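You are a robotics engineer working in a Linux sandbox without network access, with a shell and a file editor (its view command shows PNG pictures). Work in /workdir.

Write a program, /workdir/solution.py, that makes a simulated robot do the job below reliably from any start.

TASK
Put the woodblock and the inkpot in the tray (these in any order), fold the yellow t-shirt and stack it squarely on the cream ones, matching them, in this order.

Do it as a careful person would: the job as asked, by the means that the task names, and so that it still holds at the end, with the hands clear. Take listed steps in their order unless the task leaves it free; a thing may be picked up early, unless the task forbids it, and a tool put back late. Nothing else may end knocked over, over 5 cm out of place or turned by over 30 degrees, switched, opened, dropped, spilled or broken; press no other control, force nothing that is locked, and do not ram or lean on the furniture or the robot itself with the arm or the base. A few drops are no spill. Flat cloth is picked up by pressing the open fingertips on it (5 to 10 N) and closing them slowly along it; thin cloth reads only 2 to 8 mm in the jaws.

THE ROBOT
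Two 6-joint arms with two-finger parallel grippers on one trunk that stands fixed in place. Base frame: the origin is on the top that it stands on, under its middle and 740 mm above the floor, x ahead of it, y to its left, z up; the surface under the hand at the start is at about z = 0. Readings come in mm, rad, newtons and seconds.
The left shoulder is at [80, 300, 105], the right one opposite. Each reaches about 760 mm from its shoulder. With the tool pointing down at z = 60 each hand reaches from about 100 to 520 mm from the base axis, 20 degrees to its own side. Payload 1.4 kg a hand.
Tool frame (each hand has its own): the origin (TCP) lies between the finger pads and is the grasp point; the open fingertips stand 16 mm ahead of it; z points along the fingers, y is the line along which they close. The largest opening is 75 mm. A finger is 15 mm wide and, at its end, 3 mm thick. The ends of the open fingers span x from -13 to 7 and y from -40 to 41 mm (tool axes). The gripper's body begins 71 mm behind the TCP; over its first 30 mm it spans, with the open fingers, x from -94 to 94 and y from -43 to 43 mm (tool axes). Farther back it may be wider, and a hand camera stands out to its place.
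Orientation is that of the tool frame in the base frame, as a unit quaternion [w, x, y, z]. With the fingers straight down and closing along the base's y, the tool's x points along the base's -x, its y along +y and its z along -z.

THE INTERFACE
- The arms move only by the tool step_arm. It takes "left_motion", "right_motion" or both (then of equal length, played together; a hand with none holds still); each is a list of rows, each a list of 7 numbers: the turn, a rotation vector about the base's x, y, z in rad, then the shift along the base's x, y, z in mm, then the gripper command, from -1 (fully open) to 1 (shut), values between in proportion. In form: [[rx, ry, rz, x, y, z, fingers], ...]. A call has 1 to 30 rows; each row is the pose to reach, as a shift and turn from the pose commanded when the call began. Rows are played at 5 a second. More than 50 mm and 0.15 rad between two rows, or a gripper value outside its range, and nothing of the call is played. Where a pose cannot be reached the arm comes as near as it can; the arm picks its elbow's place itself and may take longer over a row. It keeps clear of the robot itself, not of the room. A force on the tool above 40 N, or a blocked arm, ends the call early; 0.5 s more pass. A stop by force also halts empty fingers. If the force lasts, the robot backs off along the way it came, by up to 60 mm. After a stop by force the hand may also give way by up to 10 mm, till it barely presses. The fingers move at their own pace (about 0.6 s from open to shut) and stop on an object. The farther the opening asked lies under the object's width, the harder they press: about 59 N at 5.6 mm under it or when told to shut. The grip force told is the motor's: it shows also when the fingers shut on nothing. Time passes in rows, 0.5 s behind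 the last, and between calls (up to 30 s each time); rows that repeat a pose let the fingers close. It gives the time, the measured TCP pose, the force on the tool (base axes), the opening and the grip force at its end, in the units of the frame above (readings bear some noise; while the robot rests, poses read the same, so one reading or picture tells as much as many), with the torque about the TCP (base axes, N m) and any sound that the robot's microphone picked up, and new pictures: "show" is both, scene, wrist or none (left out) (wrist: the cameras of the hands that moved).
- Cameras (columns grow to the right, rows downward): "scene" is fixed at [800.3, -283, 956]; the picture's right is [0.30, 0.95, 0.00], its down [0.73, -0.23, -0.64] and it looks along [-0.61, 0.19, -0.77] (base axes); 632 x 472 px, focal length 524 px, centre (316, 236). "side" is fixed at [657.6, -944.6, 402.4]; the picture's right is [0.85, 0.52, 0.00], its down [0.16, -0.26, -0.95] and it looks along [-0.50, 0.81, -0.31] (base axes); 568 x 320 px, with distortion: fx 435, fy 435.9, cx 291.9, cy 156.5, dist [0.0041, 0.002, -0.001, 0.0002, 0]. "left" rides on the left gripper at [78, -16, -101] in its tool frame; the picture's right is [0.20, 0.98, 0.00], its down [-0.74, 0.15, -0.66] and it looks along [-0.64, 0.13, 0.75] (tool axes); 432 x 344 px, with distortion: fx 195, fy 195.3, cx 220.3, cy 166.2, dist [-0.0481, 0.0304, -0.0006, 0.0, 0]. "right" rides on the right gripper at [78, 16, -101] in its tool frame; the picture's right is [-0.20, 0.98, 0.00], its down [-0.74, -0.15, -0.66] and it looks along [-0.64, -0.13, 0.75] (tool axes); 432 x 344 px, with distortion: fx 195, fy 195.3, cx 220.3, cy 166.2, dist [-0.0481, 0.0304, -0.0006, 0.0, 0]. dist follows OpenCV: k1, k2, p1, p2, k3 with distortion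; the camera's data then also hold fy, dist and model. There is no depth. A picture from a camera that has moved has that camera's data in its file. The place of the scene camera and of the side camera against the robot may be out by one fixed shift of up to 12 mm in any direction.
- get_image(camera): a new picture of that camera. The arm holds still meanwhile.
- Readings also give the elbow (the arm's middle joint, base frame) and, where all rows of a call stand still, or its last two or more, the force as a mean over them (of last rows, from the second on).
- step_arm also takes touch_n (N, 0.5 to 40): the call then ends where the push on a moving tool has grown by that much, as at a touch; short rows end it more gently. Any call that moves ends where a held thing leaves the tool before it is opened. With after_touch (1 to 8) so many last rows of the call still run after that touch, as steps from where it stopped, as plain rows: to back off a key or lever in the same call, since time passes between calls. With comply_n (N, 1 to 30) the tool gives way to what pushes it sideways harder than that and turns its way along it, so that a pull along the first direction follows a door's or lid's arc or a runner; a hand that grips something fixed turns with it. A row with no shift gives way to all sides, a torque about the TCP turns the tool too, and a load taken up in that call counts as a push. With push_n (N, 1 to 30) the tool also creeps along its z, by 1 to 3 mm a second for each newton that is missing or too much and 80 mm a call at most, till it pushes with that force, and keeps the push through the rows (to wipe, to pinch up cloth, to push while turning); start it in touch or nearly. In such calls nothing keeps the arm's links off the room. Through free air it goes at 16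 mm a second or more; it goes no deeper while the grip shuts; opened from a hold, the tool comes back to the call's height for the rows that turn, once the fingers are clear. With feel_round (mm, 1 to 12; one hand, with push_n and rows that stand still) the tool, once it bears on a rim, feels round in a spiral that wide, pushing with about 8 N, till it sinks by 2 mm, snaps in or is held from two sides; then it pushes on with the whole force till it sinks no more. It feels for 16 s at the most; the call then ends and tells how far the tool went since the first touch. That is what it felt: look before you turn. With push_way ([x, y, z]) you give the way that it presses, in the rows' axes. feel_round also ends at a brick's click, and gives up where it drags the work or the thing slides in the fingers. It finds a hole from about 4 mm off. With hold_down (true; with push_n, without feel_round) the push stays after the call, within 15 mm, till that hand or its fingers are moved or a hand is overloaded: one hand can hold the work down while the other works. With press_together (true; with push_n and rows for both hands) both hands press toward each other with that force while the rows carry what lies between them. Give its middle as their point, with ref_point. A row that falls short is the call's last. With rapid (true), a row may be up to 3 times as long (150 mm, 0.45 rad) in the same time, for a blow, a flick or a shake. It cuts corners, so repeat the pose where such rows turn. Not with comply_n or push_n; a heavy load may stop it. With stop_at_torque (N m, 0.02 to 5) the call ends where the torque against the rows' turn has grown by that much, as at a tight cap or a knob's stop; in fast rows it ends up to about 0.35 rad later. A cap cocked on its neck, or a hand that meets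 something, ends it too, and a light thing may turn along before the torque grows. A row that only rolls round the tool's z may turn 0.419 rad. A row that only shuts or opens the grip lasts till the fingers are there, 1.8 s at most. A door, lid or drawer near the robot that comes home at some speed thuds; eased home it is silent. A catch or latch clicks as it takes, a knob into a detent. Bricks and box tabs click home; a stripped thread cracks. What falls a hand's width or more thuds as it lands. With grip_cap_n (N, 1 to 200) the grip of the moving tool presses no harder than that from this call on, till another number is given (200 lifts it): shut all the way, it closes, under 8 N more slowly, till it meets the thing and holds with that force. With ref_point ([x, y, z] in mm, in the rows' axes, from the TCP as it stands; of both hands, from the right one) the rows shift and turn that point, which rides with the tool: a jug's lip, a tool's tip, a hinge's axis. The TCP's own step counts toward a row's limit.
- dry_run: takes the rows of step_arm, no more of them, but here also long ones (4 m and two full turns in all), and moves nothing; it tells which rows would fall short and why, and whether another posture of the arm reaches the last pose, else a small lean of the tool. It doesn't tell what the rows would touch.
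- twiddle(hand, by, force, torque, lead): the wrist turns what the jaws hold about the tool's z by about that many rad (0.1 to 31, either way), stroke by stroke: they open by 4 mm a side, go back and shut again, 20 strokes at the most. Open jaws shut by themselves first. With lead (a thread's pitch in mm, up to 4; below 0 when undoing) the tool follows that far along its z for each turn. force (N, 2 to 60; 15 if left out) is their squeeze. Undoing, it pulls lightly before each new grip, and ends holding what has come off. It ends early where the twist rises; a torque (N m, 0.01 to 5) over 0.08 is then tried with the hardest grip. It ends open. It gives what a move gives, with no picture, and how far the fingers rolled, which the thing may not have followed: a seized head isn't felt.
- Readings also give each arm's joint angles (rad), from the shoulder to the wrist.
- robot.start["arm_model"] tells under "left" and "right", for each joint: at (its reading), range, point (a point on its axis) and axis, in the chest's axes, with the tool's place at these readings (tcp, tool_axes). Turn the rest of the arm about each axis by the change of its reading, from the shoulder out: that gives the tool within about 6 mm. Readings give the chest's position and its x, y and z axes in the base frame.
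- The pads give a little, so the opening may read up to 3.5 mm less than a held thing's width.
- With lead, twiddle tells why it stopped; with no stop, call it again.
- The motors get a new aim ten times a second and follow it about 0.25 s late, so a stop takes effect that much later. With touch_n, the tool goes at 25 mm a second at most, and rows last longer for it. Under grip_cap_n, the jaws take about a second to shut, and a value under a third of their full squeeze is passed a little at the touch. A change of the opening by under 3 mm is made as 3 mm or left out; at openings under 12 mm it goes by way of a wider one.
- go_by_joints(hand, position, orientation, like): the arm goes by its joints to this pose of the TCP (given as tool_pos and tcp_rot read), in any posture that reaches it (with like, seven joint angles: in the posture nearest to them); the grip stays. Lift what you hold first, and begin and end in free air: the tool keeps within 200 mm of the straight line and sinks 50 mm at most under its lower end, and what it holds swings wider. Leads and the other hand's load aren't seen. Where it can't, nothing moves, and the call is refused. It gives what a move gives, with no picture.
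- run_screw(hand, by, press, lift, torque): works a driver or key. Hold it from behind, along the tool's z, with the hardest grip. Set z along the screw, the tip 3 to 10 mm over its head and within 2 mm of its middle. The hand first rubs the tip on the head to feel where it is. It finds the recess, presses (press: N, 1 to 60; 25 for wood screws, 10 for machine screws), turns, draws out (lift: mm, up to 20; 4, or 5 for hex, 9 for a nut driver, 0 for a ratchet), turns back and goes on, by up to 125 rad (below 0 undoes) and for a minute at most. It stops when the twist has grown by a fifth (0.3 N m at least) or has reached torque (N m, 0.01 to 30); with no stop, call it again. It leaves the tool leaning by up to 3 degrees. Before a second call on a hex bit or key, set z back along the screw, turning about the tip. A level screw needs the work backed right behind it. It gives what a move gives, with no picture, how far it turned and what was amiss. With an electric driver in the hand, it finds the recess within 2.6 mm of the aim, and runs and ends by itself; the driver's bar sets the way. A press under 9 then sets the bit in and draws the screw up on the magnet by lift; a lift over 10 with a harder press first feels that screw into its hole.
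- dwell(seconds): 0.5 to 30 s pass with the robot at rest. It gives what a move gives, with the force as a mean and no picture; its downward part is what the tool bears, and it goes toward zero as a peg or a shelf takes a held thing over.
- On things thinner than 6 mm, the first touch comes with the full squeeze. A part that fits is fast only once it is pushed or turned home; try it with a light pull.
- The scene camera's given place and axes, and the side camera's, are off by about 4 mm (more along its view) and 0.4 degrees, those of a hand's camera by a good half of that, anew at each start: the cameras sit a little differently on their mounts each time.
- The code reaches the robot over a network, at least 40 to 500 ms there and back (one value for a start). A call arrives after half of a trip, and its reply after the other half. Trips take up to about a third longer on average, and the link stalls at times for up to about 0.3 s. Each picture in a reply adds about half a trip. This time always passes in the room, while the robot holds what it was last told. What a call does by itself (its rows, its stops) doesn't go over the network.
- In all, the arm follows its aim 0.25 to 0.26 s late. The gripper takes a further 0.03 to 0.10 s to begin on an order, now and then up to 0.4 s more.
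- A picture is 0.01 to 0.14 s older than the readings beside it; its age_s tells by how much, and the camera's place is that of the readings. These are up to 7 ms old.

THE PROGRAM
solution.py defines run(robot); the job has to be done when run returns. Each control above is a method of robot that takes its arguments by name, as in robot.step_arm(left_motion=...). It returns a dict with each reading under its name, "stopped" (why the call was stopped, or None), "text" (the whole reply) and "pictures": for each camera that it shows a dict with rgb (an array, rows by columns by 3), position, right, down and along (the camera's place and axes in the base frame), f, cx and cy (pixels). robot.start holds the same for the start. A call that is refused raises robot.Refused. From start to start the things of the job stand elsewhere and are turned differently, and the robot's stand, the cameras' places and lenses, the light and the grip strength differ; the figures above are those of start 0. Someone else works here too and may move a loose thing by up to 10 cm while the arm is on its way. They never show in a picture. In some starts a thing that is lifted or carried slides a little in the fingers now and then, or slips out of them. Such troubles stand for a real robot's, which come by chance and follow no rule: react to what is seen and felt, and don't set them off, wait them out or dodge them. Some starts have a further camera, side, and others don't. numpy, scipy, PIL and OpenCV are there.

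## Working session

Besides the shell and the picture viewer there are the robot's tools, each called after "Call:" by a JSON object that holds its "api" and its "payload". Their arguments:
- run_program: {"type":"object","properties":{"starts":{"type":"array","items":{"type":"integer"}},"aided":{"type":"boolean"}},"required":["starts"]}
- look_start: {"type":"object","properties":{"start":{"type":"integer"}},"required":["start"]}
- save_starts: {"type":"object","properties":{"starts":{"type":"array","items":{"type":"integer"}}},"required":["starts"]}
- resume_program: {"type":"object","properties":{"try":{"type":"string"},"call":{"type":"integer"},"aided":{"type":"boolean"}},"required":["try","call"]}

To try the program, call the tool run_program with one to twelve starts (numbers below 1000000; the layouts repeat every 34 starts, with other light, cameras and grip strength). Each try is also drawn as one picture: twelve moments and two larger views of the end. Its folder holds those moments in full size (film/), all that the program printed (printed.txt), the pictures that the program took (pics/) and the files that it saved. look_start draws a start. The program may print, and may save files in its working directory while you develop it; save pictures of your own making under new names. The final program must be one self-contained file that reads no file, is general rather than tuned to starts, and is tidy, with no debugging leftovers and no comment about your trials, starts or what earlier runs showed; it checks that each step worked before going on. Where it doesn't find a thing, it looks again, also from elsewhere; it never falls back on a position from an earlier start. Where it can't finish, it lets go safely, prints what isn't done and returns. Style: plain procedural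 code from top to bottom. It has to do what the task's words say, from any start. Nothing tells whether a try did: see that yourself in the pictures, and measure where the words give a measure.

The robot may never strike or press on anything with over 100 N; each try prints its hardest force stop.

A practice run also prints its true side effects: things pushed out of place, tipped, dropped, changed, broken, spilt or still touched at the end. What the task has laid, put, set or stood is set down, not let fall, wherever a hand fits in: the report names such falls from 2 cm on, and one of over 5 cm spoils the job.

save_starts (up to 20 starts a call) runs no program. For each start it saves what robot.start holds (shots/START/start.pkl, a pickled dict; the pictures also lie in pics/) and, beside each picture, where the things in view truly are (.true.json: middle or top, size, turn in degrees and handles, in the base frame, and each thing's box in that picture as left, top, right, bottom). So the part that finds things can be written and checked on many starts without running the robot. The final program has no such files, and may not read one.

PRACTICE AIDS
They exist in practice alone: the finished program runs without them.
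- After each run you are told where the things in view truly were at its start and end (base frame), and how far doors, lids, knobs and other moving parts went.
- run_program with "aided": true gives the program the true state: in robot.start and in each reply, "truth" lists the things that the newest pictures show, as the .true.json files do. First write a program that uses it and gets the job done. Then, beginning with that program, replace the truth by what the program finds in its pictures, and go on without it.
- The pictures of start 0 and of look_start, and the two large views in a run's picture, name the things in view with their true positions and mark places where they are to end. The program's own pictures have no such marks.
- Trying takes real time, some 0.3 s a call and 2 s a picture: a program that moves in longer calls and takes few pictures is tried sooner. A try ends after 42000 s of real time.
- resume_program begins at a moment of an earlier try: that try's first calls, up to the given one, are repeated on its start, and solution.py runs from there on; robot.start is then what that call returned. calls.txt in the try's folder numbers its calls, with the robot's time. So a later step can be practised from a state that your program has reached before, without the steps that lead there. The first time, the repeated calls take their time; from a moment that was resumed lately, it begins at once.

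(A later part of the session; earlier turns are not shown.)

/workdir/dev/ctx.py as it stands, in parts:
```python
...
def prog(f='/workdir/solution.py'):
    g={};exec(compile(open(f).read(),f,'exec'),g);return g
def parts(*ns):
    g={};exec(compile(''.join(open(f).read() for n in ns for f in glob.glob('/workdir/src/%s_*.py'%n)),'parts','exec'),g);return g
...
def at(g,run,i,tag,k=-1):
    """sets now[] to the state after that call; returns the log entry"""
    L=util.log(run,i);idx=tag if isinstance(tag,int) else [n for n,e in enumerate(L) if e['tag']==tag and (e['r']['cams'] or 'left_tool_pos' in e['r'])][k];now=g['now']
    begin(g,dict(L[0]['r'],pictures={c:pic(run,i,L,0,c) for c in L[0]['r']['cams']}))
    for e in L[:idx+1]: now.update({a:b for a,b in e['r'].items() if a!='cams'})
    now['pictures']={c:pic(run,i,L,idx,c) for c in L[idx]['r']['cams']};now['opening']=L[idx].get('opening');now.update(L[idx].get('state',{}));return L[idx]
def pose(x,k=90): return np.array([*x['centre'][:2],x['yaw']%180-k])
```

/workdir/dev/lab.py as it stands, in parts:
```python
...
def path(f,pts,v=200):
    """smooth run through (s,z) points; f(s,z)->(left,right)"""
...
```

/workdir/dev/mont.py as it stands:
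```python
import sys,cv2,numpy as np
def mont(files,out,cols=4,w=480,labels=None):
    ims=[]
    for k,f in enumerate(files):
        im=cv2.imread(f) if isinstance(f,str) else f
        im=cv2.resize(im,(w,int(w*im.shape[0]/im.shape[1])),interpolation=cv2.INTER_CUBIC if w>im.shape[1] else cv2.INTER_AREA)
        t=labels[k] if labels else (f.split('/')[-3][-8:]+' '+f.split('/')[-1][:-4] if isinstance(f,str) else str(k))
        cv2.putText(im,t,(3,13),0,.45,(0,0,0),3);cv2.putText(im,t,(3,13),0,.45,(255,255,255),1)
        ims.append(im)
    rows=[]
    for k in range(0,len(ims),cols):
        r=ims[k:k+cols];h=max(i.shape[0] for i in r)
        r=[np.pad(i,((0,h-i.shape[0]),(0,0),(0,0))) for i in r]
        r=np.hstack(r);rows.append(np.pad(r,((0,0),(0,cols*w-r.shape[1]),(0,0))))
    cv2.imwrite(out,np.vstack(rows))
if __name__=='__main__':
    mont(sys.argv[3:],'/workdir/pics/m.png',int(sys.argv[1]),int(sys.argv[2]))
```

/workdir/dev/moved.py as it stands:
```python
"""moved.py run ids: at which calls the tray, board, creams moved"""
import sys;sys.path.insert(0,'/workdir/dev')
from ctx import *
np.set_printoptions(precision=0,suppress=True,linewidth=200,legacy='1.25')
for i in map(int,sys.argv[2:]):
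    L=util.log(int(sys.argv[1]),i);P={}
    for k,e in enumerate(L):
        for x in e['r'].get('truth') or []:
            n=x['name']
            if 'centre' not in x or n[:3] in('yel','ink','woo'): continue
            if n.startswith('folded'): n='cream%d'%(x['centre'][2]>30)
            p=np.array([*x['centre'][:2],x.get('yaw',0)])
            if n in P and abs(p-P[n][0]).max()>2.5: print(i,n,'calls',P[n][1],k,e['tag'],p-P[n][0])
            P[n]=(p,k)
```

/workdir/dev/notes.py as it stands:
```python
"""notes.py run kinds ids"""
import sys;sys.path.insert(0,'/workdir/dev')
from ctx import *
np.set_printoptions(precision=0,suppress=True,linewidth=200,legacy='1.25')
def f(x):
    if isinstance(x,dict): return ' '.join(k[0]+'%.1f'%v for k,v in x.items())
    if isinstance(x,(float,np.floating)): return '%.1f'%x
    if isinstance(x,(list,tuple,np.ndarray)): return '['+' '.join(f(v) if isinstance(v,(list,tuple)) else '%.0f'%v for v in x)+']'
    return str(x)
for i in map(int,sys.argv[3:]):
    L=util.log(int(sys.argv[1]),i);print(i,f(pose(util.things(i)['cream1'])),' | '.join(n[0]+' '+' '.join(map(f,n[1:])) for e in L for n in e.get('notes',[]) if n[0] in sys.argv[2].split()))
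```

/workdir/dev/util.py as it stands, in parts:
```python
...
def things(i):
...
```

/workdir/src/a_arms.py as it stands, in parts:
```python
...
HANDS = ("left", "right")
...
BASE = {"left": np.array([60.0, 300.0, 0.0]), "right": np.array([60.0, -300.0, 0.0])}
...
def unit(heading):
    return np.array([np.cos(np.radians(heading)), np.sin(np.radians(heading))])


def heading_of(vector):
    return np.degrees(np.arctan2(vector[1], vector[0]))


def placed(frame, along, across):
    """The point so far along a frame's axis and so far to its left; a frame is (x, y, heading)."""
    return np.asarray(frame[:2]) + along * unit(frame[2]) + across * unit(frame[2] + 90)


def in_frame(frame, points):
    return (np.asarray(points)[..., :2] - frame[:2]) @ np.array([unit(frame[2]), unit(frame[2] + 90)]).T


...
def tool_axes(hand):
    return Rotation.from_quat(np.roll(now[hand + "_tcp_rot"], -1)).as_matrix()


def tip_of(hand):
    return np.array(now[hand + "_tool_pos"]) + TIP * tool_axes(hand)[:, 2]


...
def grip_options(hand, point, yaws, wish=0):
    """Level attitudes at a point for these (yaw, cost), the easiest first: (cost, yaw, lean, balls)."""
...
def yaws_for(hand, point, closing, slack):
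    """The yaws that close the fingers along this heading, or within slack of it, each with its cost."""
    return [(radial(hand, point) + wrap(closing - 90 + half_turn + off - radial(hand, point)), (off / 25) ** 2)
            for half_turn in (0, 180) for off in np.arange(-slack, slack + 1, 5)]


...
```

View /workdir/pics/m.png

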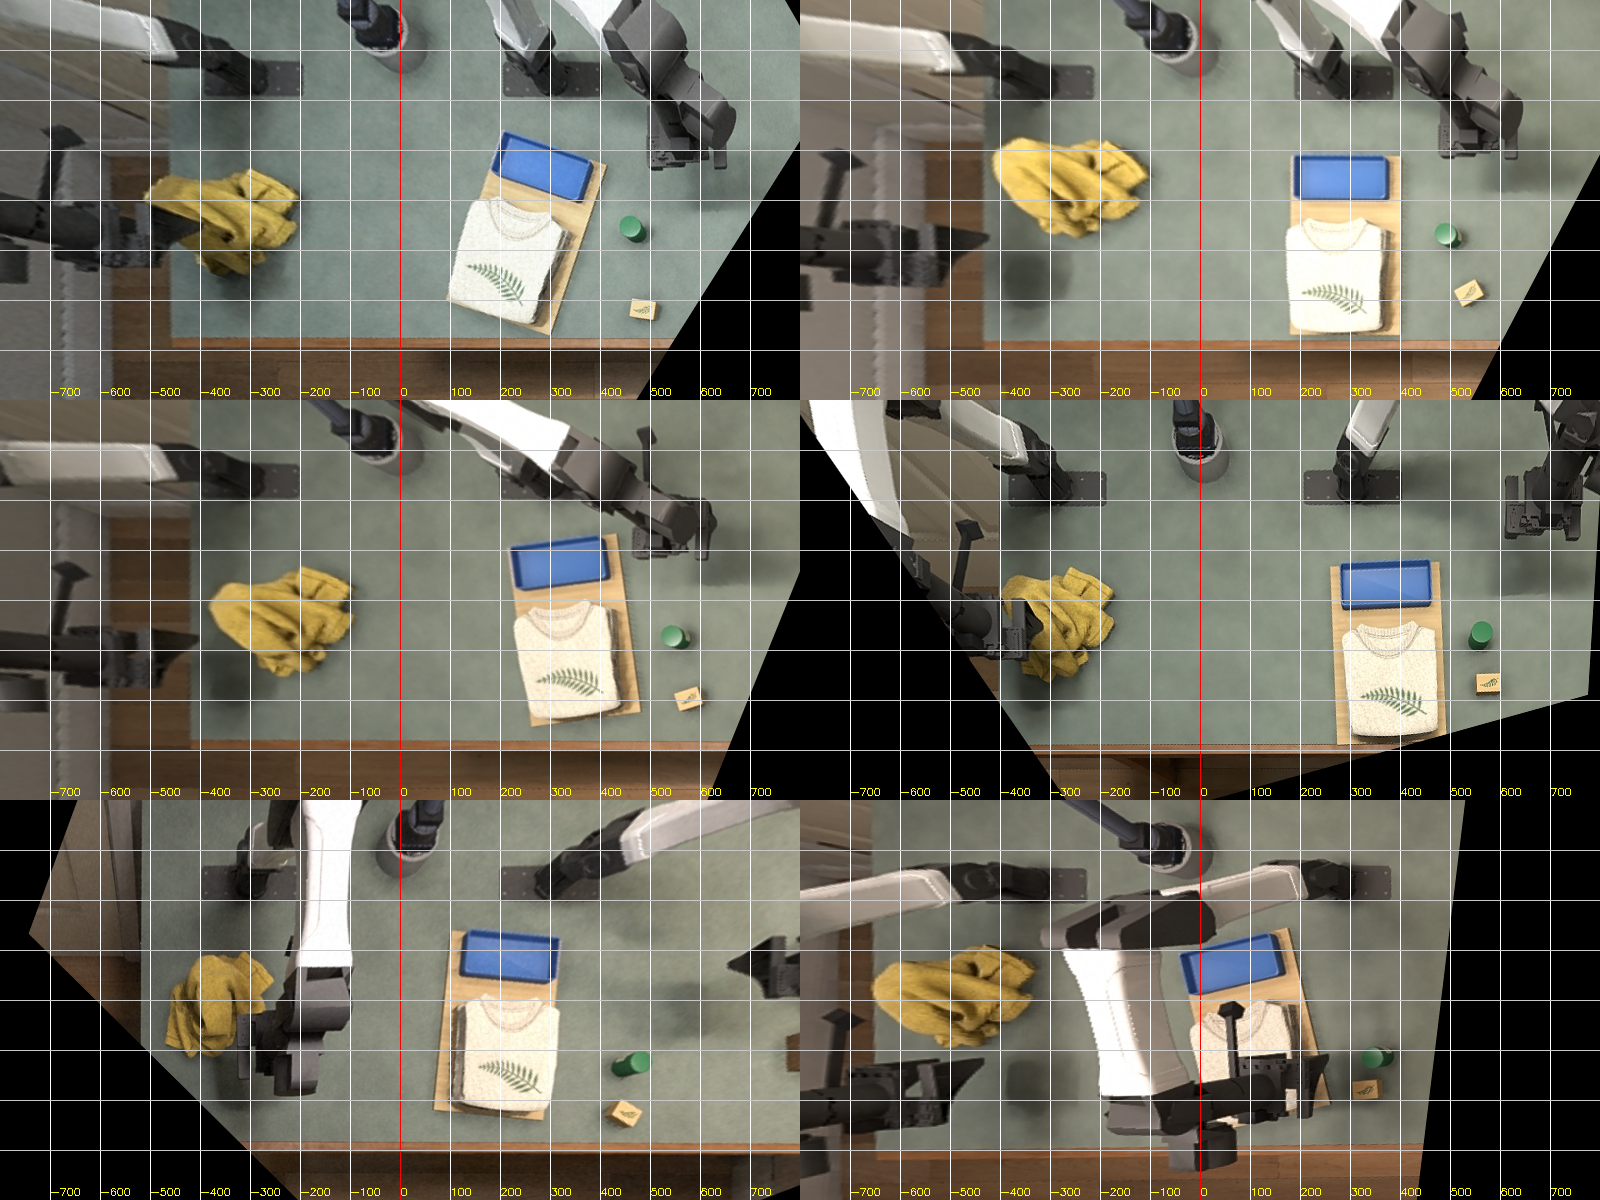

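```bash
cd /workdir; cat dev/t20.py; python3 dev/t20.py 12 207 210 221 226 212 214 215 217 223
```

```text
"""side folds by numbers: t20.py run ids"""
import sys;sys.path.insert(0,'/workdir/dev')
from ctx import *
g=prog();globals().update({k:v for k,v in g.items() if k not in('run',)})
np.set_printoptions(precision=0,suppress=True,linewidth=220)
run=int(sys.argv[1])
for i in map(int,sys.argv[2:]):
    L=util.log(run,i);N={x[0]:x for e in L for x in e.get('notes',[])};side=N['target'][3];col=N['lengths'][2]
    n=[n for n,e in enumerate(L) if any(x[0]=='lengths' for x in e.get('notes',[]))][0]
    T=pose([x for e in L[:n+1] for x in e['r'].get('truth') or [] if x['name'].startswith('folded') and x['centre'][2]>30][-1])
    y=util.yel(L[n]);print(i,'side',side,'pile',T,'shift',L[n]['state']['scene shift'][:2],'collar est',in_frame(T,col),'%.0f'%(col[2]-T[2]),'neck',in_frame(T,y['neck']),'hem',in_frame(T,y['own_corners'][:2]).ravel(),'sh',in_frame(T,y['own_corners'][2:]).ravel(),'corners',in_frame(T,y['corners']).ravel())
    f=[m for m in range(n,len(L)) if L[m]['tag']=='fold_sides.carry' and 'left_tool_pos' in L[m]['r']];f=[f[0]-1]+f
    for m in f:
        at(g,run,i,m);y=util.yel(L[m])
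        s='   '.join('%s %s z%.0f %s w%.1f'%(h[0],in_frame(T,tip_of(h)),tip_of(h)[2]-48,np.array(attitude_of(h))-[T[2],0,0],now[h+'_grip_width']) for h in HANDS)
        if y: s+='  neck %s %.0f  own %s'%(in_frame(T,y['neck']),y['neck'][2]-48,np.c_[in_frame(T,y['own_corners']),np.array(y['own_corners'])[:,2]-48].ravel())
        print('    ',s)
207 side 1 pile [430. -12.  -9.] shift [ -1. -10.] collar est [-113.  -46.] -2 neck [-100.  -46.] hem [ -55. -158.  -72.   34.] sh [ -12.  125.   28. -226.] corners [  50.  134.  -81.   96.  -67. -195.   85. -183.]
     l [67. 41.] z11 [-10.  20. -56.] w4.4   r [-52.  48.] z7 [-2. 27.  2.] w8.5  neck [-92.  -3.] 6  own [ -64. -137.  -46.  -68.   51.    0.   -1.  126.  -47.    5. -217.  -34.]
     l [85. 65.] z344 [ -6.  45. -73.] w4.4   r [-33.  46.] z339 [ 1. 11. 72.] w7.9  neck [-69.  41.] 284  own [-78.  62. 102. -51.  53. 340. -34.  91. 246.  31.  31.  44.]
     l [  94. -107.] z165 [ -8.  30. -70.] w4.4   r [ -34. -113.] z160 [ 1.  1. 46.] w7.9  neck [ -71. -131.] 108  own [ -90.  -33.    1.  -49. -108.  157.  -23.  -76.   55.   24.   17.    5.]
     l [96. 49.] z29 [ -6.  20. -55.] w4.4   r [-32.  47.] z35 [-1. 30.  2.] w7.7  neck [-71.  -2.] 10  own [-89. -33.   1. -42.  51.  19. -32. -35.   8.  25.  19.   0.]
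     l [91. 61.] z14 [ -7.  20. -55.] w4.4   r [-37.  58.] z20 [ 0. 30.  0.] w7.8  neck [-73.   5.] 6  own [-90. -32.   1. -45.  56.   7. -32. -33.   7.  25.  19.   0.]
210 side 1 pile [362. -27. -12.] shift [-7. 14.] collar est [-132.  -40.] -0 neck [-116.  -49.] hem [ -44. -153.  -87.   86.] sh [ -21.  120.  -15. -182.] corners [  56.  104. -107.   91.  -81. -175.   70. -192.]
     l [62. 43.] z10 [ -3.   5. -56.] w3.6   r [-70.  55.] z10 [-1. 21.  2.] w4.7  neck [-116.  -17.] 2  own [ -50. -143.  -47.  -84.   82.    2.   -9.  121.  -41.  -14. -180.  -47.]
     l [84. 81.] z364 [ -1.  38. -75.] w3.6   r [-49.  50.] z361 [-0.  0. 64.] w4.3  neck [-83.  41.] 280  own [-66.  78. 115. -74.  67. 325.  -1. 103. 278.  39.  31.  63.]
     l [ 86. -97.] z165 [ -3.  21. -60.] w3.6   r [ -54. -114.] z168 [ 1.  0. 36.] w4.3  neck [ -92. -125.] 90  own [ -72.    7.   10.  -80. -103.  125.    5.  -61.   81.   36.   16.    1.]
     l [91. 59.] z29 [ -2.  10. -50.] w3.6   r [-51.  52.] z28 [-1. 16.  1.] w4.3  neck [-88. -22.] 8  own [-72.  15.   1. -69.  28.   8.  17.   9.  11.  36.  16.   1.]
     l [87. 71.] z12 [ -2.  10. -51.] w3.6   r [-52.  60.] z16 [ 0. 15.  0.] w4.3  neck [-90. -15.] 9  own [-72.  15.   1. -71.  29.   8.  16.   8.  13.  36.  16.   1.]
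221 side 1 pile [353.  -2.   2.] shift [-14.  -1.] collar est [-124.  -43.] -0 neck [-108.  -38.] hem [ -21. -181. -104.   38.] sh [   7.  115.  -13. -215.] corners [  82. -199.   72.  104. -127.   37.  -57. -209.]
     l [64. 49.] z8 [ -1.   1. -56.] w5.8   r [-52.  41.] z6 [ 0. 22. -0.] w6.9  neck [-105.  -13.] 7  own [ -24. -172.  -46. -102.   47.    1.    8.  114.  -42.   -4. -194.  -31.]
     l [80. 77.] z335 [  2.  27. -66.] w5.5   r [-40.  54.] z342 [ 2.  8. 69.] w6.7  neck [-94.  57.] 277  own [ -45.   94.   63. -100.   58.  329.  -16.  106.  249.   -4.   34.   44.]
     l [ 89. -98.] z169 [ -1.  16. -50.] w5.5   r [ -35. -119.] z165 [ 2.  5. 40.] w6.4  neck [ -86. -133.] 101  own [ -33.   34.    4.  -89. -121.  150.    3.  -70.   64.   15.   18.    1.]
     l [85. 61.] z26 [  1.   4. -55.] w5.5   r [-41.  51.] z33 [ 2. 11.  1.] w6.4  neck [-93.  -6.] 6  own [-33.  36.   1. -97.  57.  11.  -2. -30.  16.  15.  18.   1.]
     l [85. 67.] z17 [ -0.   5. -55.] w5.5   r [-42.  56.] z15 [ 2. 10. -0.] w6.4  neck [-94.  -5.] 5  own [-33.  36.   0. -99.  57.   1.  -3. -29.  16.  15.  18.   1.]
226 side 1 pile [389. -15. -15.] shift [-20.  16.] collar est [-132.  -48.] 0 neck [-117.  -46.] hem [ -21. -190. -114.   59.] sh [   1.  113.  -21. -199.] corners [  72.  102. -133.   63.  -65. -197.   91. -193.]
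     l [53. 46.] z16 [ -2.   5. -55.] w5.9   r [-55.  37.] z4 [ 1. 21.  0.] w5.1  neck [-112.  -20.] 6  own [ -23. -184.  -46. -111.   77.  -13.    5.  114.  -45.  -18. -188.  -37.]
     l [68. 74.] z330 [  0.  40. -72.] w5.9   r [-35.  45.] z338 [ 1. -0. 68.] w4.8  neck [-93.  33.] 278  own [-52.  68.  68. -95.  48. 291. -17.  88. 229. -15.  17.  43.]
     l [  75. -101.] z167 [ -2.  25. -60.] w5.9   r [ -41. -125.] z169 [ 2.  0. 36.] w4.8  neck [ -93. -141.] 110  own [ -48.   20.    9.  -93. -116.  120.   -4.  -88.   52.    4.   -3.    1.]
     l [76. 51.] z30 [ -0.   9. -55.] w5.9   r [-41.  41.] z30 [ 0. 20.  1.] w4.8  neck [-94. -13.] 6  own [-45.  25.   2. -93.   2.   1.   2. -54.  13.   3.  -3.   0.]
     l [77. 60.] z20 [ -2.  10. -57.] w5.9   r [-40.  50.] z14 [ 1. 20. -0.] w4.8  neck [-94.  -4.] 7  own [-45.  25.   1. -93.   5.   1.   1. -49.  14.   3.  -3.   1.]
212 side -1 pile [451. 149.   0.] shift [-5. -1.] collar est [-126.   42.] 1 neck [-110.   42.] hem [ -80.  -61. -110.  142.] sh [ -11.  245.    4. -123.] corners [  65. -123.   -4.  257. -120.  147. -106. -100.]
     l [ 26. -56.] z14 [ -3.  15. -60.] w6.1   r [-47. -45.] z10 [ 5. 38.  2.] w4.8  neck [-95.   5.] 7  own [ -78.  -58.    1. -112.  140.  -46.  -24.  224.  -39.   -4. -136.  -46.]
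     l [ 44. -67.] z331 [ -1.  29. -72.] w3.8   r [-25. -58.] z332 [ 5. 34. 65.] w4.5  neck [-73. -55.] 278  own [-64. -67. 297. -83. -46.  80. -18.  20.  56.  25. -89. 207.]
     l [49. 99.] z163 [ -4.  30. -50.] w3.8   r [-29. 111.] z164 [ 4. 31. 60.] w4.5  neck [-80. 117.] 109  own [-68.  99. 129. -97.  14.   1.  -9.  28.   1.  22.  79.  39.]
     l [ 46. -53.] z28 [-5. 24.  0.] w3.5   r [-37. -44.] z35 [ 4. 35. 71.] w4.5  neck [-86.  -6.] 32  own [-80. -25.  21. -97.  13.   1.  -9.  28.   1.  19.  51.  38.]
     l [ 52. -61.] z12 [-4. 24.  0.] w3.5   r [-30. -60.] z21 [ 4. 36. 71.] w4.5  neck [-83. -27.] 30  own [-77. -43.  17. -97.  11.   1.  -9.  28.   1.  16.  41.  39.]
214 side -1 pile [453. 205.  15.] shift [-1. -5.] collar est [-128.   38.] 2 neck [-103.   34.] hem [-104.  -71.  -67.  156.] sh [ -46.  164.   25. -138.] corners [  34. -155.   57.  179.  -91.  184. -126.  -78.]
     l [ 48. -60.] z11 [  1. -11. -51.] w4.3   r [-45. -42.] z14 [ 6. 45.  3.] w6.8  neck [-90.  14.] 5  own [-107.  -71.    0.  -66.  152.  -47.  -33.  148.  -40.   13. -130.  -40.]
     l [ 69. -64.] z328 [  1.  26. -70.] w4.2   r [-36. -59.] z320 [ 9. 49. 69.] w6.5  neck [-66. -43.] 248  own [-73. -85. 266. -56. -69.  66.  17.  -2.  31.  62. -93. 237.]
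     l [ 72. 109.] z166 [ -0.  21. -55.] w4.2   r [-32. 115.] z163 [ 5. 40. 70.] w6.5  neck [-68. 125.] 90  own [-72.  84. 110. -73.  18.  14.   2.   7.   1.  59.  86.  65.]
     l [ 73. -51.] z29 [-1. 25.  0.] w3.6   r [-26. -48.] z30 [ 5. 26. 70.] w6.5  neck [-64.   1.] 17  own [-69. -56.   3. -65.  -0.   6.   1.   7.   1.  56.  20.  15.]
     l [ 75. -60.] z14 [ 0. 25. -0.] w3.6   r [-28. -56.] z21 [ 5. 26. 71.] w6.5  neck [-65.  -7.] 14  own [-68. -57.   2. -65.  -1.   3.   1.   6.   1.  54.  12.  14.]
215 side -1 pile [416. 120.  12.] shift [-26.  -8.] collar est [-132.   45.] 2 neck [-101.   30.] hem [-75. -70. -36. 132.] sh [ -20.  169.   42. -131.] corners [  50. -148.   78.  179.  -61.  203. -114.  -63.]
     l [ 60. -59.] z13 [ -0. -15. -50.] w4.7   r [-67. -25.] z15 [ 1. 28.  3.] w7.1  neck [-89.  13.] 12  own [ -73.  -50.    0.  -35.  132.  -47.  -13.  159.  -42.   39. -125.  -47.]
     l [ 77. -70.] z331 [ -1.  22. -71.] w4.8   r [-59. -49.] z330 [ 1. 29. 65.] w6.6  neck [-73. -31.] 262  own [ -58.  -51.  303.  -61.  -73.   39.  -17.  -23.   29.   68. -107.  230.]
     l [ 85. 105.] z168 [ -2.  11. -55.] w4.8   r [-56. 133.] z174 [-0. 20. 56.] w6.6  neck [-72. 138.] 99  own [-56. 123. 142. -67. -29.   1. -23.  -2.   8.  66.  63.  67.]
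     l [ 78. -59.] z25 [-2. 29.  0.] w4.6   r [-51. -36.] z32 [-0.  6. 75.] w6.5  neck [-69.   9.] 31  own [-51. -38.  17. -66. -37.   1. -22.  -3.   5.  69.  30.  22.]
     l [ 82. -64.] z18 [-2. 30. -0.] w4.6   r [-53. -46.] z18 [ 0.  6. 76.] w6.7  neck [-71.   1.] 25  own [-54. -46.   5. -67. -39.   1. -22.  -3.   5.  68.  26.  24.]
217 side -1 pile [382.  62.  -1.] shift [-8. 13.] collar est [-132.   43.] 1 neck [-108.   15.] hem [-102.  -66.  -54.  164.] sh [ -45.  236.   41. -156.] corners [  50. -167.   73.  182.  -50.  242. -113.  -84.]
     l [ 65. -56.] z9 [ -1.   0. -60.] w6.1   r [-50. -39.] z11 [ 1. 22.  3.] w4.2  neck [-92.  -9.] 6  own [-101.  -69.    1.  -54.  160.  -39.  -41.  216.  -44.   35. -146.  -47.]
     l [ 77. -68.] z325 [  2.  25. -71.] w6.1   r [-45. -51.] z338 [ 1. 23. 56.] w3.8  neck [-79. -52.] 272  own [ -63.  -93.  236.   -8. -107.   62.  -27.   -6.   42.   60. -105.  223.]
     l [ 78. 104.] z174 [ -1.  16. -55.] w6.1   r [-48. 120.] z172 [ 2. 15. 46.] w3.8  neck [-84. 114.] 107  own [-66.  60.  77.   3. -58.  21. -21.  -4.   2.  62.  59.  64.]
     l [ 80. -51.] z29 [-2. 25. -0.] w6.1   r [-42. -44.] z33 [ 1. 16. 65.] w3.8  neck [-82.  -7.] 23  own [-70.  34.  16.  -2. -68.   1. -21.  -5.   2.  65.  35.  26.]
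     l [ 83. -59.] z14 [-1. 25.  0.] w6.1   r [-43. -50.] z25 [ 3. 17. 67.] w3.8  neck [-82. -14.] 22  own [-69.  28.  16.  -2. -69.   1. -21.  -5.   2.  67.  27.  26.]
223 side -1 pile [410. 190.  -5.] shift [-8. 23.] collar est [-116.   38.] 3 neck [-94.  20.] hem [-91. -61. -33. 152.] sh [ -52.  224.   55. -132.] corners [  78.  185.  -52.  224. -111.  -78.   69. -158.]
     l [ 82. -69.] z15 [  2.  16. -61.] w4.8   r [-38. -27.] z21 [ 6. 49.  5.] w6.0  neck [-76.  -1.] 5  own [ -90.  -64.    2.  -31.  146.  -47.  -31.  213.  -36.   42. -130.  -47.]
     l [ 98. -77.] z355 [  3.  30. -75.] w4.8   r [-22. -56.] z332 [ 8. 39. 64.] w5.6  neck [-49. -53.] 249  own [  74. -137.  164.   45.  -92.   42.   41.  -26.   30.   88. -137.  250.]
     l [ 93. 101.] z165 [  1.  36. -69.] w4.8   r [-34. 123.] z163 [ 5. 24. 70.] w5.6  neck [-62. 105.] 82  own [ 63.  -0.  39.  33. -77.  11.   7.   5.   0.  74.  51.  56.]
     l [ 89. -59.] z30 [-1. 19. -0.] w4.4   r [-36. -34.] z33 [ 6. 16. 72.] w5.6  neck [-71.  -0.] 2  own [ 62. -24.  17.  39. -84.   1.   6.   5.   1.  72.  40.  21.]
     l [ 94. -64.] z15 [ 2. 19.  0.] w4.4   r [-34. -46.] z28 [ 7. 17. 72.] w5.6  neck [-71. -10.] 1  own [ 63. -27.  14.  40. -85.   1.   5.   2.   0.  70.  36.  24.]
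```

```bash
cd /workdir; cat > dev/t25.py <<'E'
"""hang: direction of the pinched ridge against the hem corner's curl"""
import sys;sys.path.insert(0,'/workdir/dev')
from ctx import *
g=prog();globals().update({k:v for k,v in g.items() if k not in('run',)})
rows=[]
for spec in sys.argv[1:]:
  run,ids=spec.split(':');run=int(run)
  for i in map(int,ids.split(',')):
    L=util.log(run,i);f=[m for m in range(len(L)) if L[m]['tag']=='halve.carry' and 'left_tool_pos' in L[m]['r']]
    if not f: continue
    m=f[0];at(g,run,i,m);y=util.yel(L[m])
    if not y: continue
    a,b=tip_of('left'),tip_of('right');F=np.array([*(a+b)[:2]/2,heading_of(a-b)-90]);s=''
    C=sorted(y['own_corners'][:2],key=lambda c:-in_frame(F,c)[1])
    for h,o,c in zip(HANDS,(1,-1),C):
        x=tool_axes(h)[:,0];v=np.array([x[:2]@unit(F[2]),o*x[:2]@unit(F[2]+90),x[2]]);v*=np.sign(v[1]);z=tool_axes(h)[:,2]
        q=in_frame(F,c);s+='  %s fwd %4.0f up %4.0f tilt %3.0f -> curl %4.0f out %4.0f drop %4.0f |'%(h[0],np.degrees(np.arcsin(v[0])),np.degrees(np.arcsin(v[2])),np.degrees(np.arccos(-z[2])),q[0],o*q[1],tip_of(h)[2]-c[2])
    print(run,i,'span %.0f'%np.linalg.norm(a-b),s,'neck',np.round([*in_frame(F,y['neck']),y['neck'][2]-(a+b)[2]/2]))
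E
python3 dev/t25.py 14:2,6,7,14,16,17,22,25 12:207,210,221,226,212,214,215,217,223,233 11:178,180,199,190,193,195,197,198,200,201,202
```

```text
14 2 span 245   l fwd    1 up    8 tilt  74 -> curl   46 out  102 drop  373 |  r fwd   26 up   14 tilt  76 -> curl   57 out  162 drop  367 | neck [-30.   1. -44.]
14 6 span 239   l fwd    1 up   18 tilt  78 -> curl   -6 out  126 drop  360 |  r fwd   31 up   11 tilt  75 -> curl   85 out   94 drop  359 | neck [-37. -13. -41.]
14 7 span 220   l fwd    5 up   -3 tilt  73 -> curl   38 out   69 drop  369 |  r fwd   27 up   22 tilt  80 -> curl   90 out  124 drop  358 | neck [ -7. -40. -69.]
14 14 span 252   l fwd    2 up    8 tilt  69 -> curl   23 out  108 drop  379 |  r fwd   47 up  -34 tilt  62 -> curl   73 out   61 drop  360 | neck [-45. -16.  -0.]
14 16 span 254   l fwd    5 up    8 tilt  75 -> curl   11 out   89 drop  374 |  r fwd   12 up   25 tilt  84 -> curl   83 out  152 drop  356 | neck [-28. -16. -32.]
14 17 span 272   l fwd   26 up  -11 tilt  76 -> curl   21 out  116 drop  371 |  r fwd   26 up    7 tilt  69 -> curl   63 out  131 drop  361 | neck [-49.  -6. -38.]
14 22 span 247   l fwd   -0 up   12 tilt  69 -> curl   11 out  109 drop  368 |  r fwd   49 up   -7 tilt  69 -> curl   93 out  129 drop  359 | neck [-37.  -6.  -8.]
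14 25 span 254   l fwd   12 up  -11 tilt  74 -> curl   20 out  107 drop  379 |  r fwd   15 up   35 tilt  78 -> curl   95 out  124 drop  361 | neck [-36. -16. -27.]
12 207 span 229   l fwd   11 up   -4 tilt  73 -> curl   49 out   92 drop  386 |  r fwd   15 up   29 tilt  84 -> curl   83 out  131 drop  340 | neck [-33.   9. -53.]
12 210 span 232   l fwd   22 up   -0 tilt  72 -> curl   29 out  112 drop  365 |  r fwd   27 up    2 tilt  74 -> curl   83 out   88 drop  362 | neck [-34. -11. -27.]
12 221 span 233   l fwd   28 up  -21 tilt  78 -> curl   45 out   77 drop  385 |  r fwd   29 up    7 tilt  69 -> curl   72 out  125 drop  354 | neck [-44.   4. -14.]
12 226 span 240   l fwd   -2 up   10 tilt  73 -> curl   52 out   90 drop  370 |  r fwd   47 up  -14 tilt  65 -> curl  104 out   99 drop  355 | neck [-35.   1.  -0.]
12 212 span 234   l fwd   -1 up   49 tilt  78 -> curl    8 out  148 drop  387 |  r fwd   32 up  -24 tilt  81 -> curl   60 out  101 drop  383 | neck [-35.  17. -23.]
12 214 span 240   l fwd    3 up   22 tilt  78 -> curl   51 out   86 drop  350 |  r fwd   25 up  -28 tilt  83 -> curl    9 out  112 drop  379 | neck [-24.   6. -37.]
12 215 span 218   l fwd   21 up   -3 tilt  71 -> curl   76 out   60 drop  378 |  r fwd   25 up    4 tilt  74 -> curl   71 out  123 drop  405 | neck [-14.  -3. -23.]
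12 217 span 232   l fwd   16 up   -5 tilt  72 -> curl   58 out   96 drop  367 |  r fwd   21 up   18 tilt  77 -> curl   80 out  107 drop  388 | neck [-18. -10. -18.]
12 223 span 246   l fwd    3 up   33 tilt  78 -> curl   43 out  168 drop  372 |  r fwd   37 up  -27 tilt  82 -> curl   41 out   94 drop  404 | neck [-30.  -1. -23.]
12 233 span 250   l fwd   10 up   20 tilt  67 -> curl   -4 out  190 drop  252 |  r fwd   18 up   -3 tilt  72 -> curl   61 out   44 drop  366 | neck [-35.   5. -46.]
11 178 span 228   l fwd   22 up   -4 tilt  63 -> curl   83 out   59 drop  377 |  r fwd   18 up    3 tilt  59 -> curl   76 out  138 drop  380 | neck [-33.   3. -35.]
11 180 span 241   l fwd   21 up    1 tilt  62 -> curl   41 out   48 drop  368 |  r fwd   19 up   18 tilt  57 -> curl   33 out  127 drop  382 | neck [-37.   8. -19.]
11 199 span 225   l fwd   27 up   -7 tilt  63 -> curl   26 out   95 drop  399 |  r fwd   15 up   21 tilt  58 -> curl   72 out  136 drop  364 | neck [-31.   4. -35.]
11 190 span 246   l fwd    8 up   10 tilt  75 -> curl   22 out  105 drop  382 |  r fwd   22 up   16 tilt  67 -> curl   43 out  172 drop  346 | neck [-24.  14. -26.]
11 193 span 230   l fwd    8 up   32 tilt  71 -> curl   36 out  122 drop  378 |  r fwd   23 up    8 tilt  73 -> curl   50 out   81 drop  375 | neck [-29.   5. -26.]
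11 195 span 237   l fwd    9 up    4 tilt  72 -> curl   62 out   78 drop  374 |  r fwd   25 up   12 tilt  65 -> curl   63 out  144 drop  371 | neck [-34.   2. -19.]
11 197 span 230   l fwd    0 up   -5 tilt  71 -> curl   68 out   96 drop  383 |  r fwd   29 up   11 tilt  66 -> curl   59 out  161 drop  391 | neck [-15.  -7. -31.]
11 198 span 244   l fwd    2 up   15 tilt  70 -> curl   42 out  116 drop  378 |  r fwd   24 up   11 tilt  70 -> curl   55 out  148 drop  380 | neck [-22.  -0. -26.]
11 200 span 228   l fwd    4 up    8 tilt  69 -> curl   33 out   85 drop  396 |  r fwd   27 up   11 tilt  70 -> curl   59 out  168 drop  364 | neck [-28.  16. -23.]
11 201 span 223   l fwd   38 up  -26 tilt  80 -> curl   33 out   83 drop  389 |  r fwd   26 up    3 tilt  69 -> curl   69 out  111 drop  393 | neck [-23.  -2. -18.]
11 202 span 242   l fwd    1 up   15 tilt  70 -> curl   31 out  116 drop  386 |  r fwd   25 up   16 tilt  66 -> curl   62 out  163 drop  363 | neck [-23.   8. -44.]
```

```bash
cd /workdir; python3 - <<'E'
import sys;sys.path.insert(0,'dev');import util,itertools
for i in (137,138,140,143,144,148,150,151,152,154,156,157):
    L=util.log(10,i);t=[k for k,_ in itertools.groupby(e['tag'].split('.')[0] for e in L) if k not in('stow','survey','start','')]
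    print(i,' '.join(t))
E
python3 dev/notes.py 12 "laid end outline" 207 210 221 226 212 214 215 217 | cut -c1-250; python3 dev/moved.py 12 204 205 207 210 212 214 215 217 221 223 226 233 | cut -c1-200
```

```text
137 sight_pile drag_out take_shoulders lay_down take_side fold_sides pat flaws
138 sight_pile drag_out take_shoulders put_down take_shoulders lay_down take_shoulders put_down
140 sight_pile drag_out take_shoulders lay_down take_side fold_sides pat flaws
143 sight_pile drag_out take_shoulders lay_down take_side fold_sides pat flaws
144 sight_pile drag_out take_shoulders put_down take_shoulders lay_down take_shoulders lay_down take_side fold_sides pat flaws
148 sight_pile drag_out take_shoulders lay_down take_side fold_sides pat flaws take_shoulders lay_down take_shoulders put_down
150 sight_pile drag_out take_shoulders lay_down take_side fold_sides pat flaws
151 sight_pile drag_out take_shoulders lay_down take_side fold_sides pat flaws take_shoulders
152 sight_pile drag_out take_shoulders lay_down take_side fold_sides pat flaws
154 sight_pile drag_out take_shoulders lay_down take_side fold_sides pat flaws take_shoulders lay_down take_shoulders lay_down take_side fold_sides pat flaws
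156 sight_pile drag_out take_shoulders put_down take_shoulders lay_down take_shoulders put_down
157 sight_pile drag_out take_shoulders lay_down take_side fold_sides pat flaws
207 [430 -12 -9] laid [-104 -91] [118 81] [-76 0] 53.0 | outline [-113 -108] [113 97] 89.4 | end [-104 -92] [117 82] [-76 -3] 35.0
210 [362 -27 -12] laid [-111 -93] [105 92] [-91 -18] 49.0 | outline [-119 -101] [109 113] 88.0 | end [-109 -95] [104 98] [-91 -20] 32.0
221 [353 -2 2] laid [-110 -88] [112 86] [-94 -6] 46.0 | outline [-102 -100] [110 89] 91.2 | end [-111 -92] [111 87] [-95 -8] 36.0
226 [389 -15 -15] laid [-95 -93] [113 79] [-94 -6] 51.0 | outline [-99 -103] [109 78] 89.4 | end [-95 -100] [115 78] [-94 -11] 37.0
212 [453 308 0] laid [-111 -65] [99 79] [-84 -19] 63.0 | outline [-115 -87] [93 95] 83.5 | end [-115 -80] [100 88] [-86 -19] 46.0
214 [421 364 8] laid [-116 -72] [93 92] [-65 -3] 60.0 | outline [-105 -83] [94 108] 90.5 | end [-118 -63] [102 98] [-69 -0] 45.0
215 [409 147 13] laid [-104 -65] [107 78] [-72 3] 49.0 | outline [-111 -76] [99 93] 86.4 | end [-103 -69] [108 78] [-73 5] 39.0
217 [382 62 -1] laid [-102 -73] [127 60] [-85 -15] 57.0 | outline [-101 -79] [135 75] 85.0 | end [-100 -79] [128 64] [-84 -14] 43.0
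204 cream1 calls 40 41 take_side.pinch [-3.  4. -5.]
204 cream0 calls 40 41 take_side.pinch [ 0.  3. -2.]
204 cream1 calls 41 42 take_side.let_go [ 2. -3.  2.]
204 cream0 calls 41 42 take_side.let_go [ 1. -3.  2.]
205 stock board calls 18 19 slide_board [-26. -84.   2.]
205 cream0 calls 18 19 slide_board [-26. -80.   2.]
205 cream1 calls 18 19 slide_board [-26. -82.   2.]
205 tray calls 18 19 slide_board [-27. -88.   2.]
205 stock board calls 73 74 slide_board [28. 95.  0.]
205 cream0 calls 73 74 slide_board [29. 94. -1.]
205 cream1 calls 73 74 slide_board [29. 96. -1.]
205 tray calls 73 74 slide_board [29. 95.  0.]
212 stock board calls 18 19 slide_board [  -2. -159.   -1.]
212 cream0 calls 18 19 slide_board [  -3. -158.   -1.]
212 cream1 calls 18 19 slide_board [  -2. -159.    0.]
212 tray calls 18 19 slide_board [  -3. -156.   -1.]
212 tray calls 33 34 take_shoulders.pinch [0. 7. 1.]
212 stock board calls 73 74 slide_board [ 18. 139.  -3.]
212 cream0 calls 73 74 slide_board [ 19. 137.  -4.]
212 cream1 calls 73 74 slide_board [ 18. 135.  -3.]
212 tray calls 73 74 slide_board [ 17. 136.  -3.]
212 stock board calls 74 75 slide_board.let_go [-3.  9. -3.]
212 cream0 calls 74 75 slide_board.let_go [-4.  9. -2.]
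212 cream1 calls 74 75 slide_board.let_go [-3.  7. -3.]
212 tray calls 74 75 slide_board.let_go [-3. 14. -2.]
214 stock board calls 18 19 slide_board [  35. -169.    7.]
214 cream1 calls 18 19 slide_board [  32. -160.    8.]
214 cream0 calls 18 19 slide_board [  34. -159.    7.]
214 tray calls 18 19 slide_board [  37. -183.    7.]
214 stock board calls 70 71 slide_board [ -9. 145. -11.]
214 cream0 calls 70 71 slide_board [ -8. 136. -12.]
214 cream1 calls 70 71 slide_board [ -7. 132. -11.]
214 tray calls 70 71 slide_board [-12. 169. -11.]
214 stock board calls 71 72 slide_board.let_go [-7. 18. -3.]
214 cream0 calls 71 72 slide_board.let_go [-5. 21. -4.]
214 cream1 calls 71 72 slide_board.let_go [-8. 19. -6.]
214 tray calls 71 72 slide_board.let_go [-8. 24. -3.]
215 stock board calls 18 19 slide_board [  6. -26.  -2.]
215 cream0 calls 18 19 slide_board [  6. -27.  -1.]
215 cream1 calls 18 19 slide_board [  7. -27.  -1.]
215 tray calls 18 19 slide_board [  5. -21.  -2.]
215 stock board calls 67 68 slide_board [ 3. 20. -2.]
215 cream0 calls 67 68 slide_board [ 3. 18. -2.]
215 cream1 calls 67 68 slide_board [ 3. 18. -2.]
215 tray calls 67 68 slide_board [ 2. 25. -2.]
215 stock board calls 68 69 slide_board.let_go [-4. 10.  0.]
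215 cream1 calls 68 69 slide_board.let_go [-4.  9.  0.]
215 cream0 calls 68 69 slide_board.let_go [-4.  9. -1.]
215 tray calls 68 69 slide_board.let_go [-4. 11.  0.]
223 cream1 calls 48 49 fold_sides.let_go [ -8. -13.   5.]
223 cream0 calls 48 49 fold_sides.let_go [ -8. -16.   5.]
233 stock board calls 18 19 slide_board [   7. -218.   -2.]
233 cream1 calls 18 19 slide_board [   7. -220.   -2.]
233 cream0 calls 18 19 slide_board [  10. -218.   -2.]
233 tray calls 18 19 slide_board [   7. -212.   -2.]
233 cream1 calls 19 20 slide_board.let_go [ 0. -6.  0.]
233 stock board calls 19 20 slide_board.let_go [-1. -7.  1.]
233 cream0 calls 19 20 slide_board.let_go [-1. -6.  0.]
233 tray calls 19 20 slide_board.let_go [-1. -8.  1.]
233 cream1 calls 44 45 take_side.pinch [-4. -1. -3.]
233 cream0 calls 45 46 take_side.let_go [-15.   1.   1.]
233 cream1 calls 45 46 take_side.let_go [-31.   8.   1.]
233 stock board calls 78 79 slide_board [  9. 190.  -3.]
233 cream0 calls 78 79 slide_board [  8. 189.  -2.]
233 cream1 calls 78 79 slide_board [  9. 188.  -2.]
233 tray calls 78 79 slide_board [  9. 195.  -3.]
233 stock board calls 79 80 slide_board.let_go [-4. 17.  0.]
233 cream0 calls 79 80 slide_board.let_go [-3. 18.  0.]
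233 cream1 calls 79 80 slide_board.let_go [-4. 18.  0.]
233 tray calls 79 80 slide_board.let_go [-4. 17.  0.]
```

```bash
cd /workdir; C=5 W=320 python3 dev/t18.py 10 take_shoulders.clear_view:scene:1:480,lay_down.carry:scene:1:640,take_shoulders.clear_view:scene:2:480,lay_down.carry:scene:2:640,take_side.clear_view:scene:-1:480 154 148 144; python3 - <<'E'
import sys;sys.path.insert(0,'/workdir/dev');import util
for n,e in enumerate(util.log(10,154)):
    if 'scene' in e['r']['cams']: print(n,e['tag'],end='; ')
E
```

```text
0 start; 1 survey.clear_view; 16 survey.clear_view; 19 drag_out.clear_view; 25 take_shoulders.clear_view; 29 lay_down.carry; 35 take_side.clear_view; 42 fold_sides.carry; 48 pat; 53 flaws.clear_view; 58 take_shoulders.clear_view; 62 lay_down.carry; 68 take_shoulders.clear_view; 72 lay_down.carry; 78 take_side.clear_view; 85 fold_sides.carry; 91 pat; 96 flaws.clear_view; 
```

View /workdir/pics/m.png

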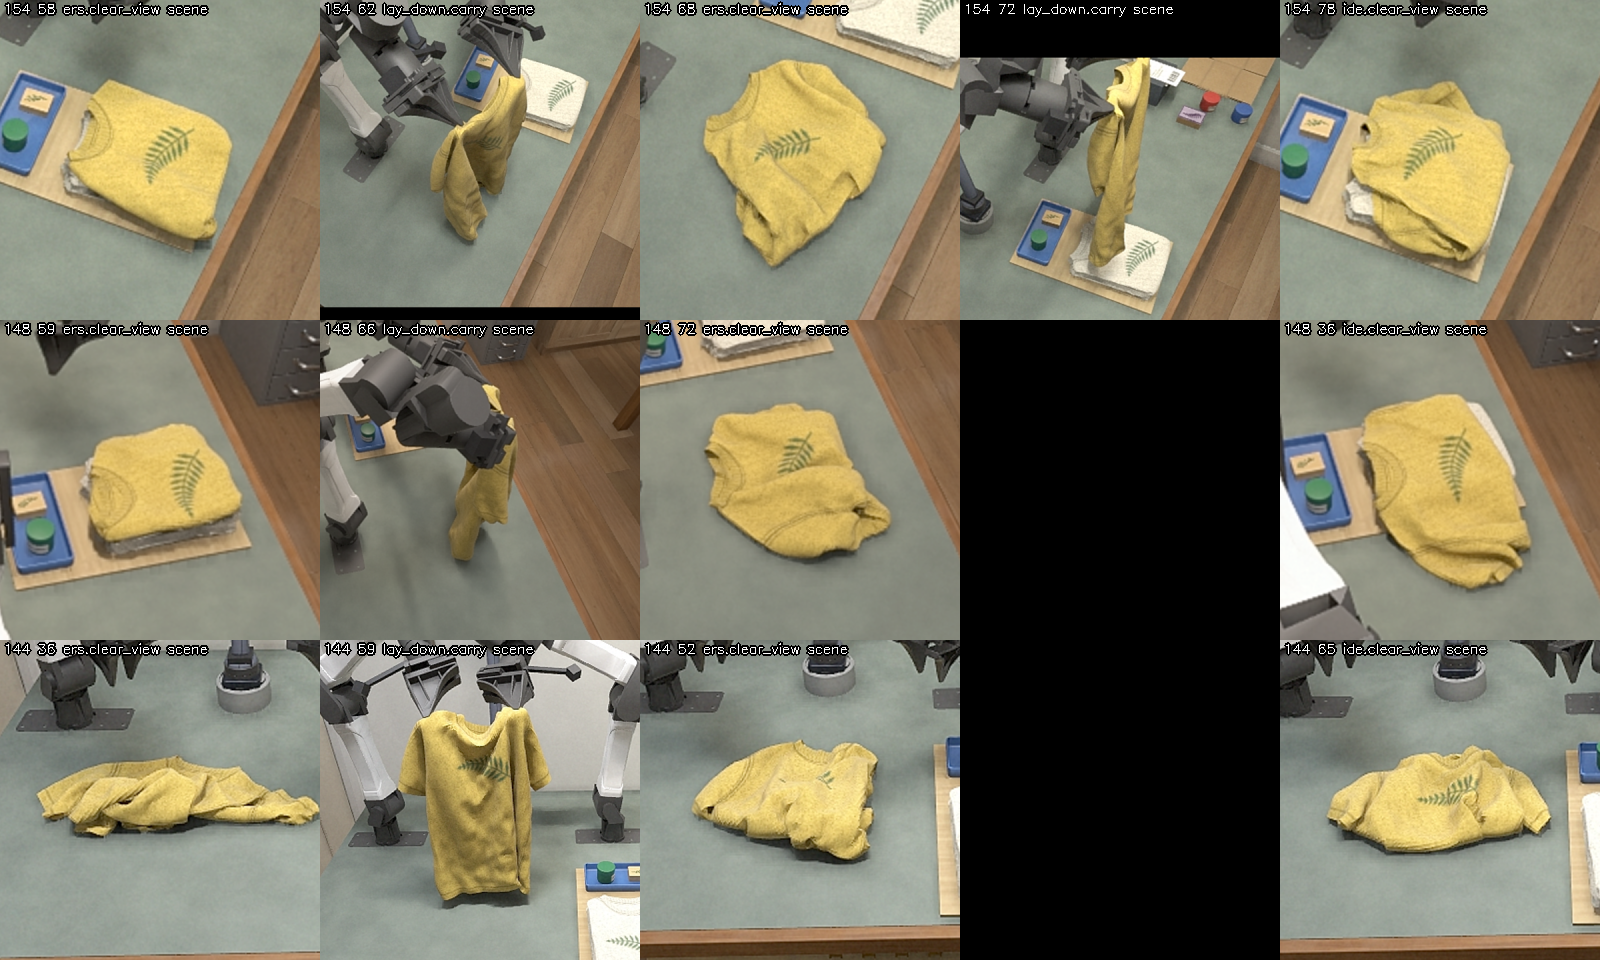

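```bash
cd /workdir; cat > dev/t26.py <<'E'
import sys;sys.path.insert(0,'/workdir/dev')
from ctx import *
g=parts('a','b','c','e');globals().update({k:v for k,v in g.items() if k[0]!='_'})
for i in range(34):
    P=pose(util.things(i)['cream1']);s=''
    for d in (0,30,60,90,120,180,240,300,360):
        Q=P+[*(d*unit(-100)),0];p=placed(Q,-42,60)
        c,yaw,lean,_=grip_options('right',(*p,48),yaws_for('right',p,Q[2]+90,15),18)[0]
        s+='  %3d: r%3.0f c%4.1f l%2.0f y%2.0f'%(d,np.linalg.norm(p-BASE['right'][:2]),min(c,99),lean,yaw-Q[2]) if c<8 else ''
        if c<0.3: break
    print('%2d'%i,P.round(),s)
E
python3 dev/t26.py
```

```text
 0 [359.  42.  -2.]     0: r479 c 0.2 l25 y 0
 1 [431. 231. -18.]   180: r530 c 0.8 l45 y10  240: r477 c 0.3 l25 y 5
 2 [401.  40.   0.]     0: r499 c 0.2 l30 y 0
 3 [430. -12.  -9.]     0: r489 c 0.2 l25 y 5
 4 [412.  34.  -2.]     0: r504 c 0.2 l30 y 5
 5 [415.  97.   1.]     0: r553 c 0.5 l45 y 5   30: r526 c 0.3 l35 y 5
 6 [362. -27. -12.]     0: r437 c 0.2 l20 y 0
 7 [394.  28.  -1.]     0: r487 c 0.2 l25 y 0
 8 [453. 308.   0.]   180: r586 c 1.0 l45 y15  240: r531 c 0.3 l40 y 5  300: r478 c 0.1 l25 y-0
 9 [339.  78.   7.]     0: r490 c 0.2 l25 y 5
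10 [421. 364.   8.]   180: r608 c 4.3 l45 y15  240: r551 c 0.4 l40 y10  300: r495 c 0.2 l25 y 5
11 [409. 147.  13.]     0: r577 c 0.5 l45 y 5   30: r549 c 0.3 l40 y 0   60: r521 c 0.2 l30 y 5
12 [366.  27.   2.]     0: r466 c 0.1 l20 y 0
13 [382.  62.  -1.]     0: r508 c 0.3 l35 y 0
14 [368.  34. -12.]     0: r489 c 0.3 l30 y 5
15 [388.  93.  14.]     0: r519 c 0.2 l30 y 5
16 [370. -19.  -5.]     0: r440 c 0.1 l20 y 0
17 [353.  -2.   2.]     0: r435 c 0.1 l20 y 0
18 [373.  79.   9.]     0: r505 c 0.2 l30 y 0
19 [410. 190.  -5.]    60: r580 c 1.7 l45 y15   90: r552 c 0.7 l45 y10  120: r524 c 0.4 l40 y 5  180: r470 c 0.2 l20 y 5
20 [364. -21.  -2.]     0: r431 c 0.1 l20 y 0
21 [342.   5.   7.]     0: r428 c 0.1 l20 y 0
22 [389. -15. -15.]     0: r466 c 0.2 l20 y 5
23 [433. 110.  -8.]     0: r584 c 1.8 l45 y15   30: r557 c 0.7 l45 y10   60: r531 c 0.4 l40 y 5   90: r505 c 0.3 l30 y 5
24 [404. 100.   7.]     0: r542 c 0.3 l40 y 5   30: r514 c 0.2 l30 y 5
25 [398.   7.   6.]     0: r464 c 0.1 l20 y-0
26 [387.  58.  -4.]     0: r511 c 0.3 l35 y 5
27 [371.  -3.  -2.]     0: r449 c 0.1 l20 y-0
28 [378.   4.  -8.]     0: r466 c 0.2 l20 y 0
29 [463. 376.   3.]   240: r589 c 1.0 l45 y15  300: r534 c 0.3 l40 y 5  360: r481 c 0.1 l25 y-0
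30 [370.  -3.  -8.]     0: r456 c 0.2 l20 y 0
31 [356.  91.  21.]     0: r492 c 0.1 l25 y 0
32 [407.  36.  -2.]     0: r502 c 0.2 l30 y 5
33 [402.  20.  -3.]     0: r488 c 0.2 l25 y 5
```

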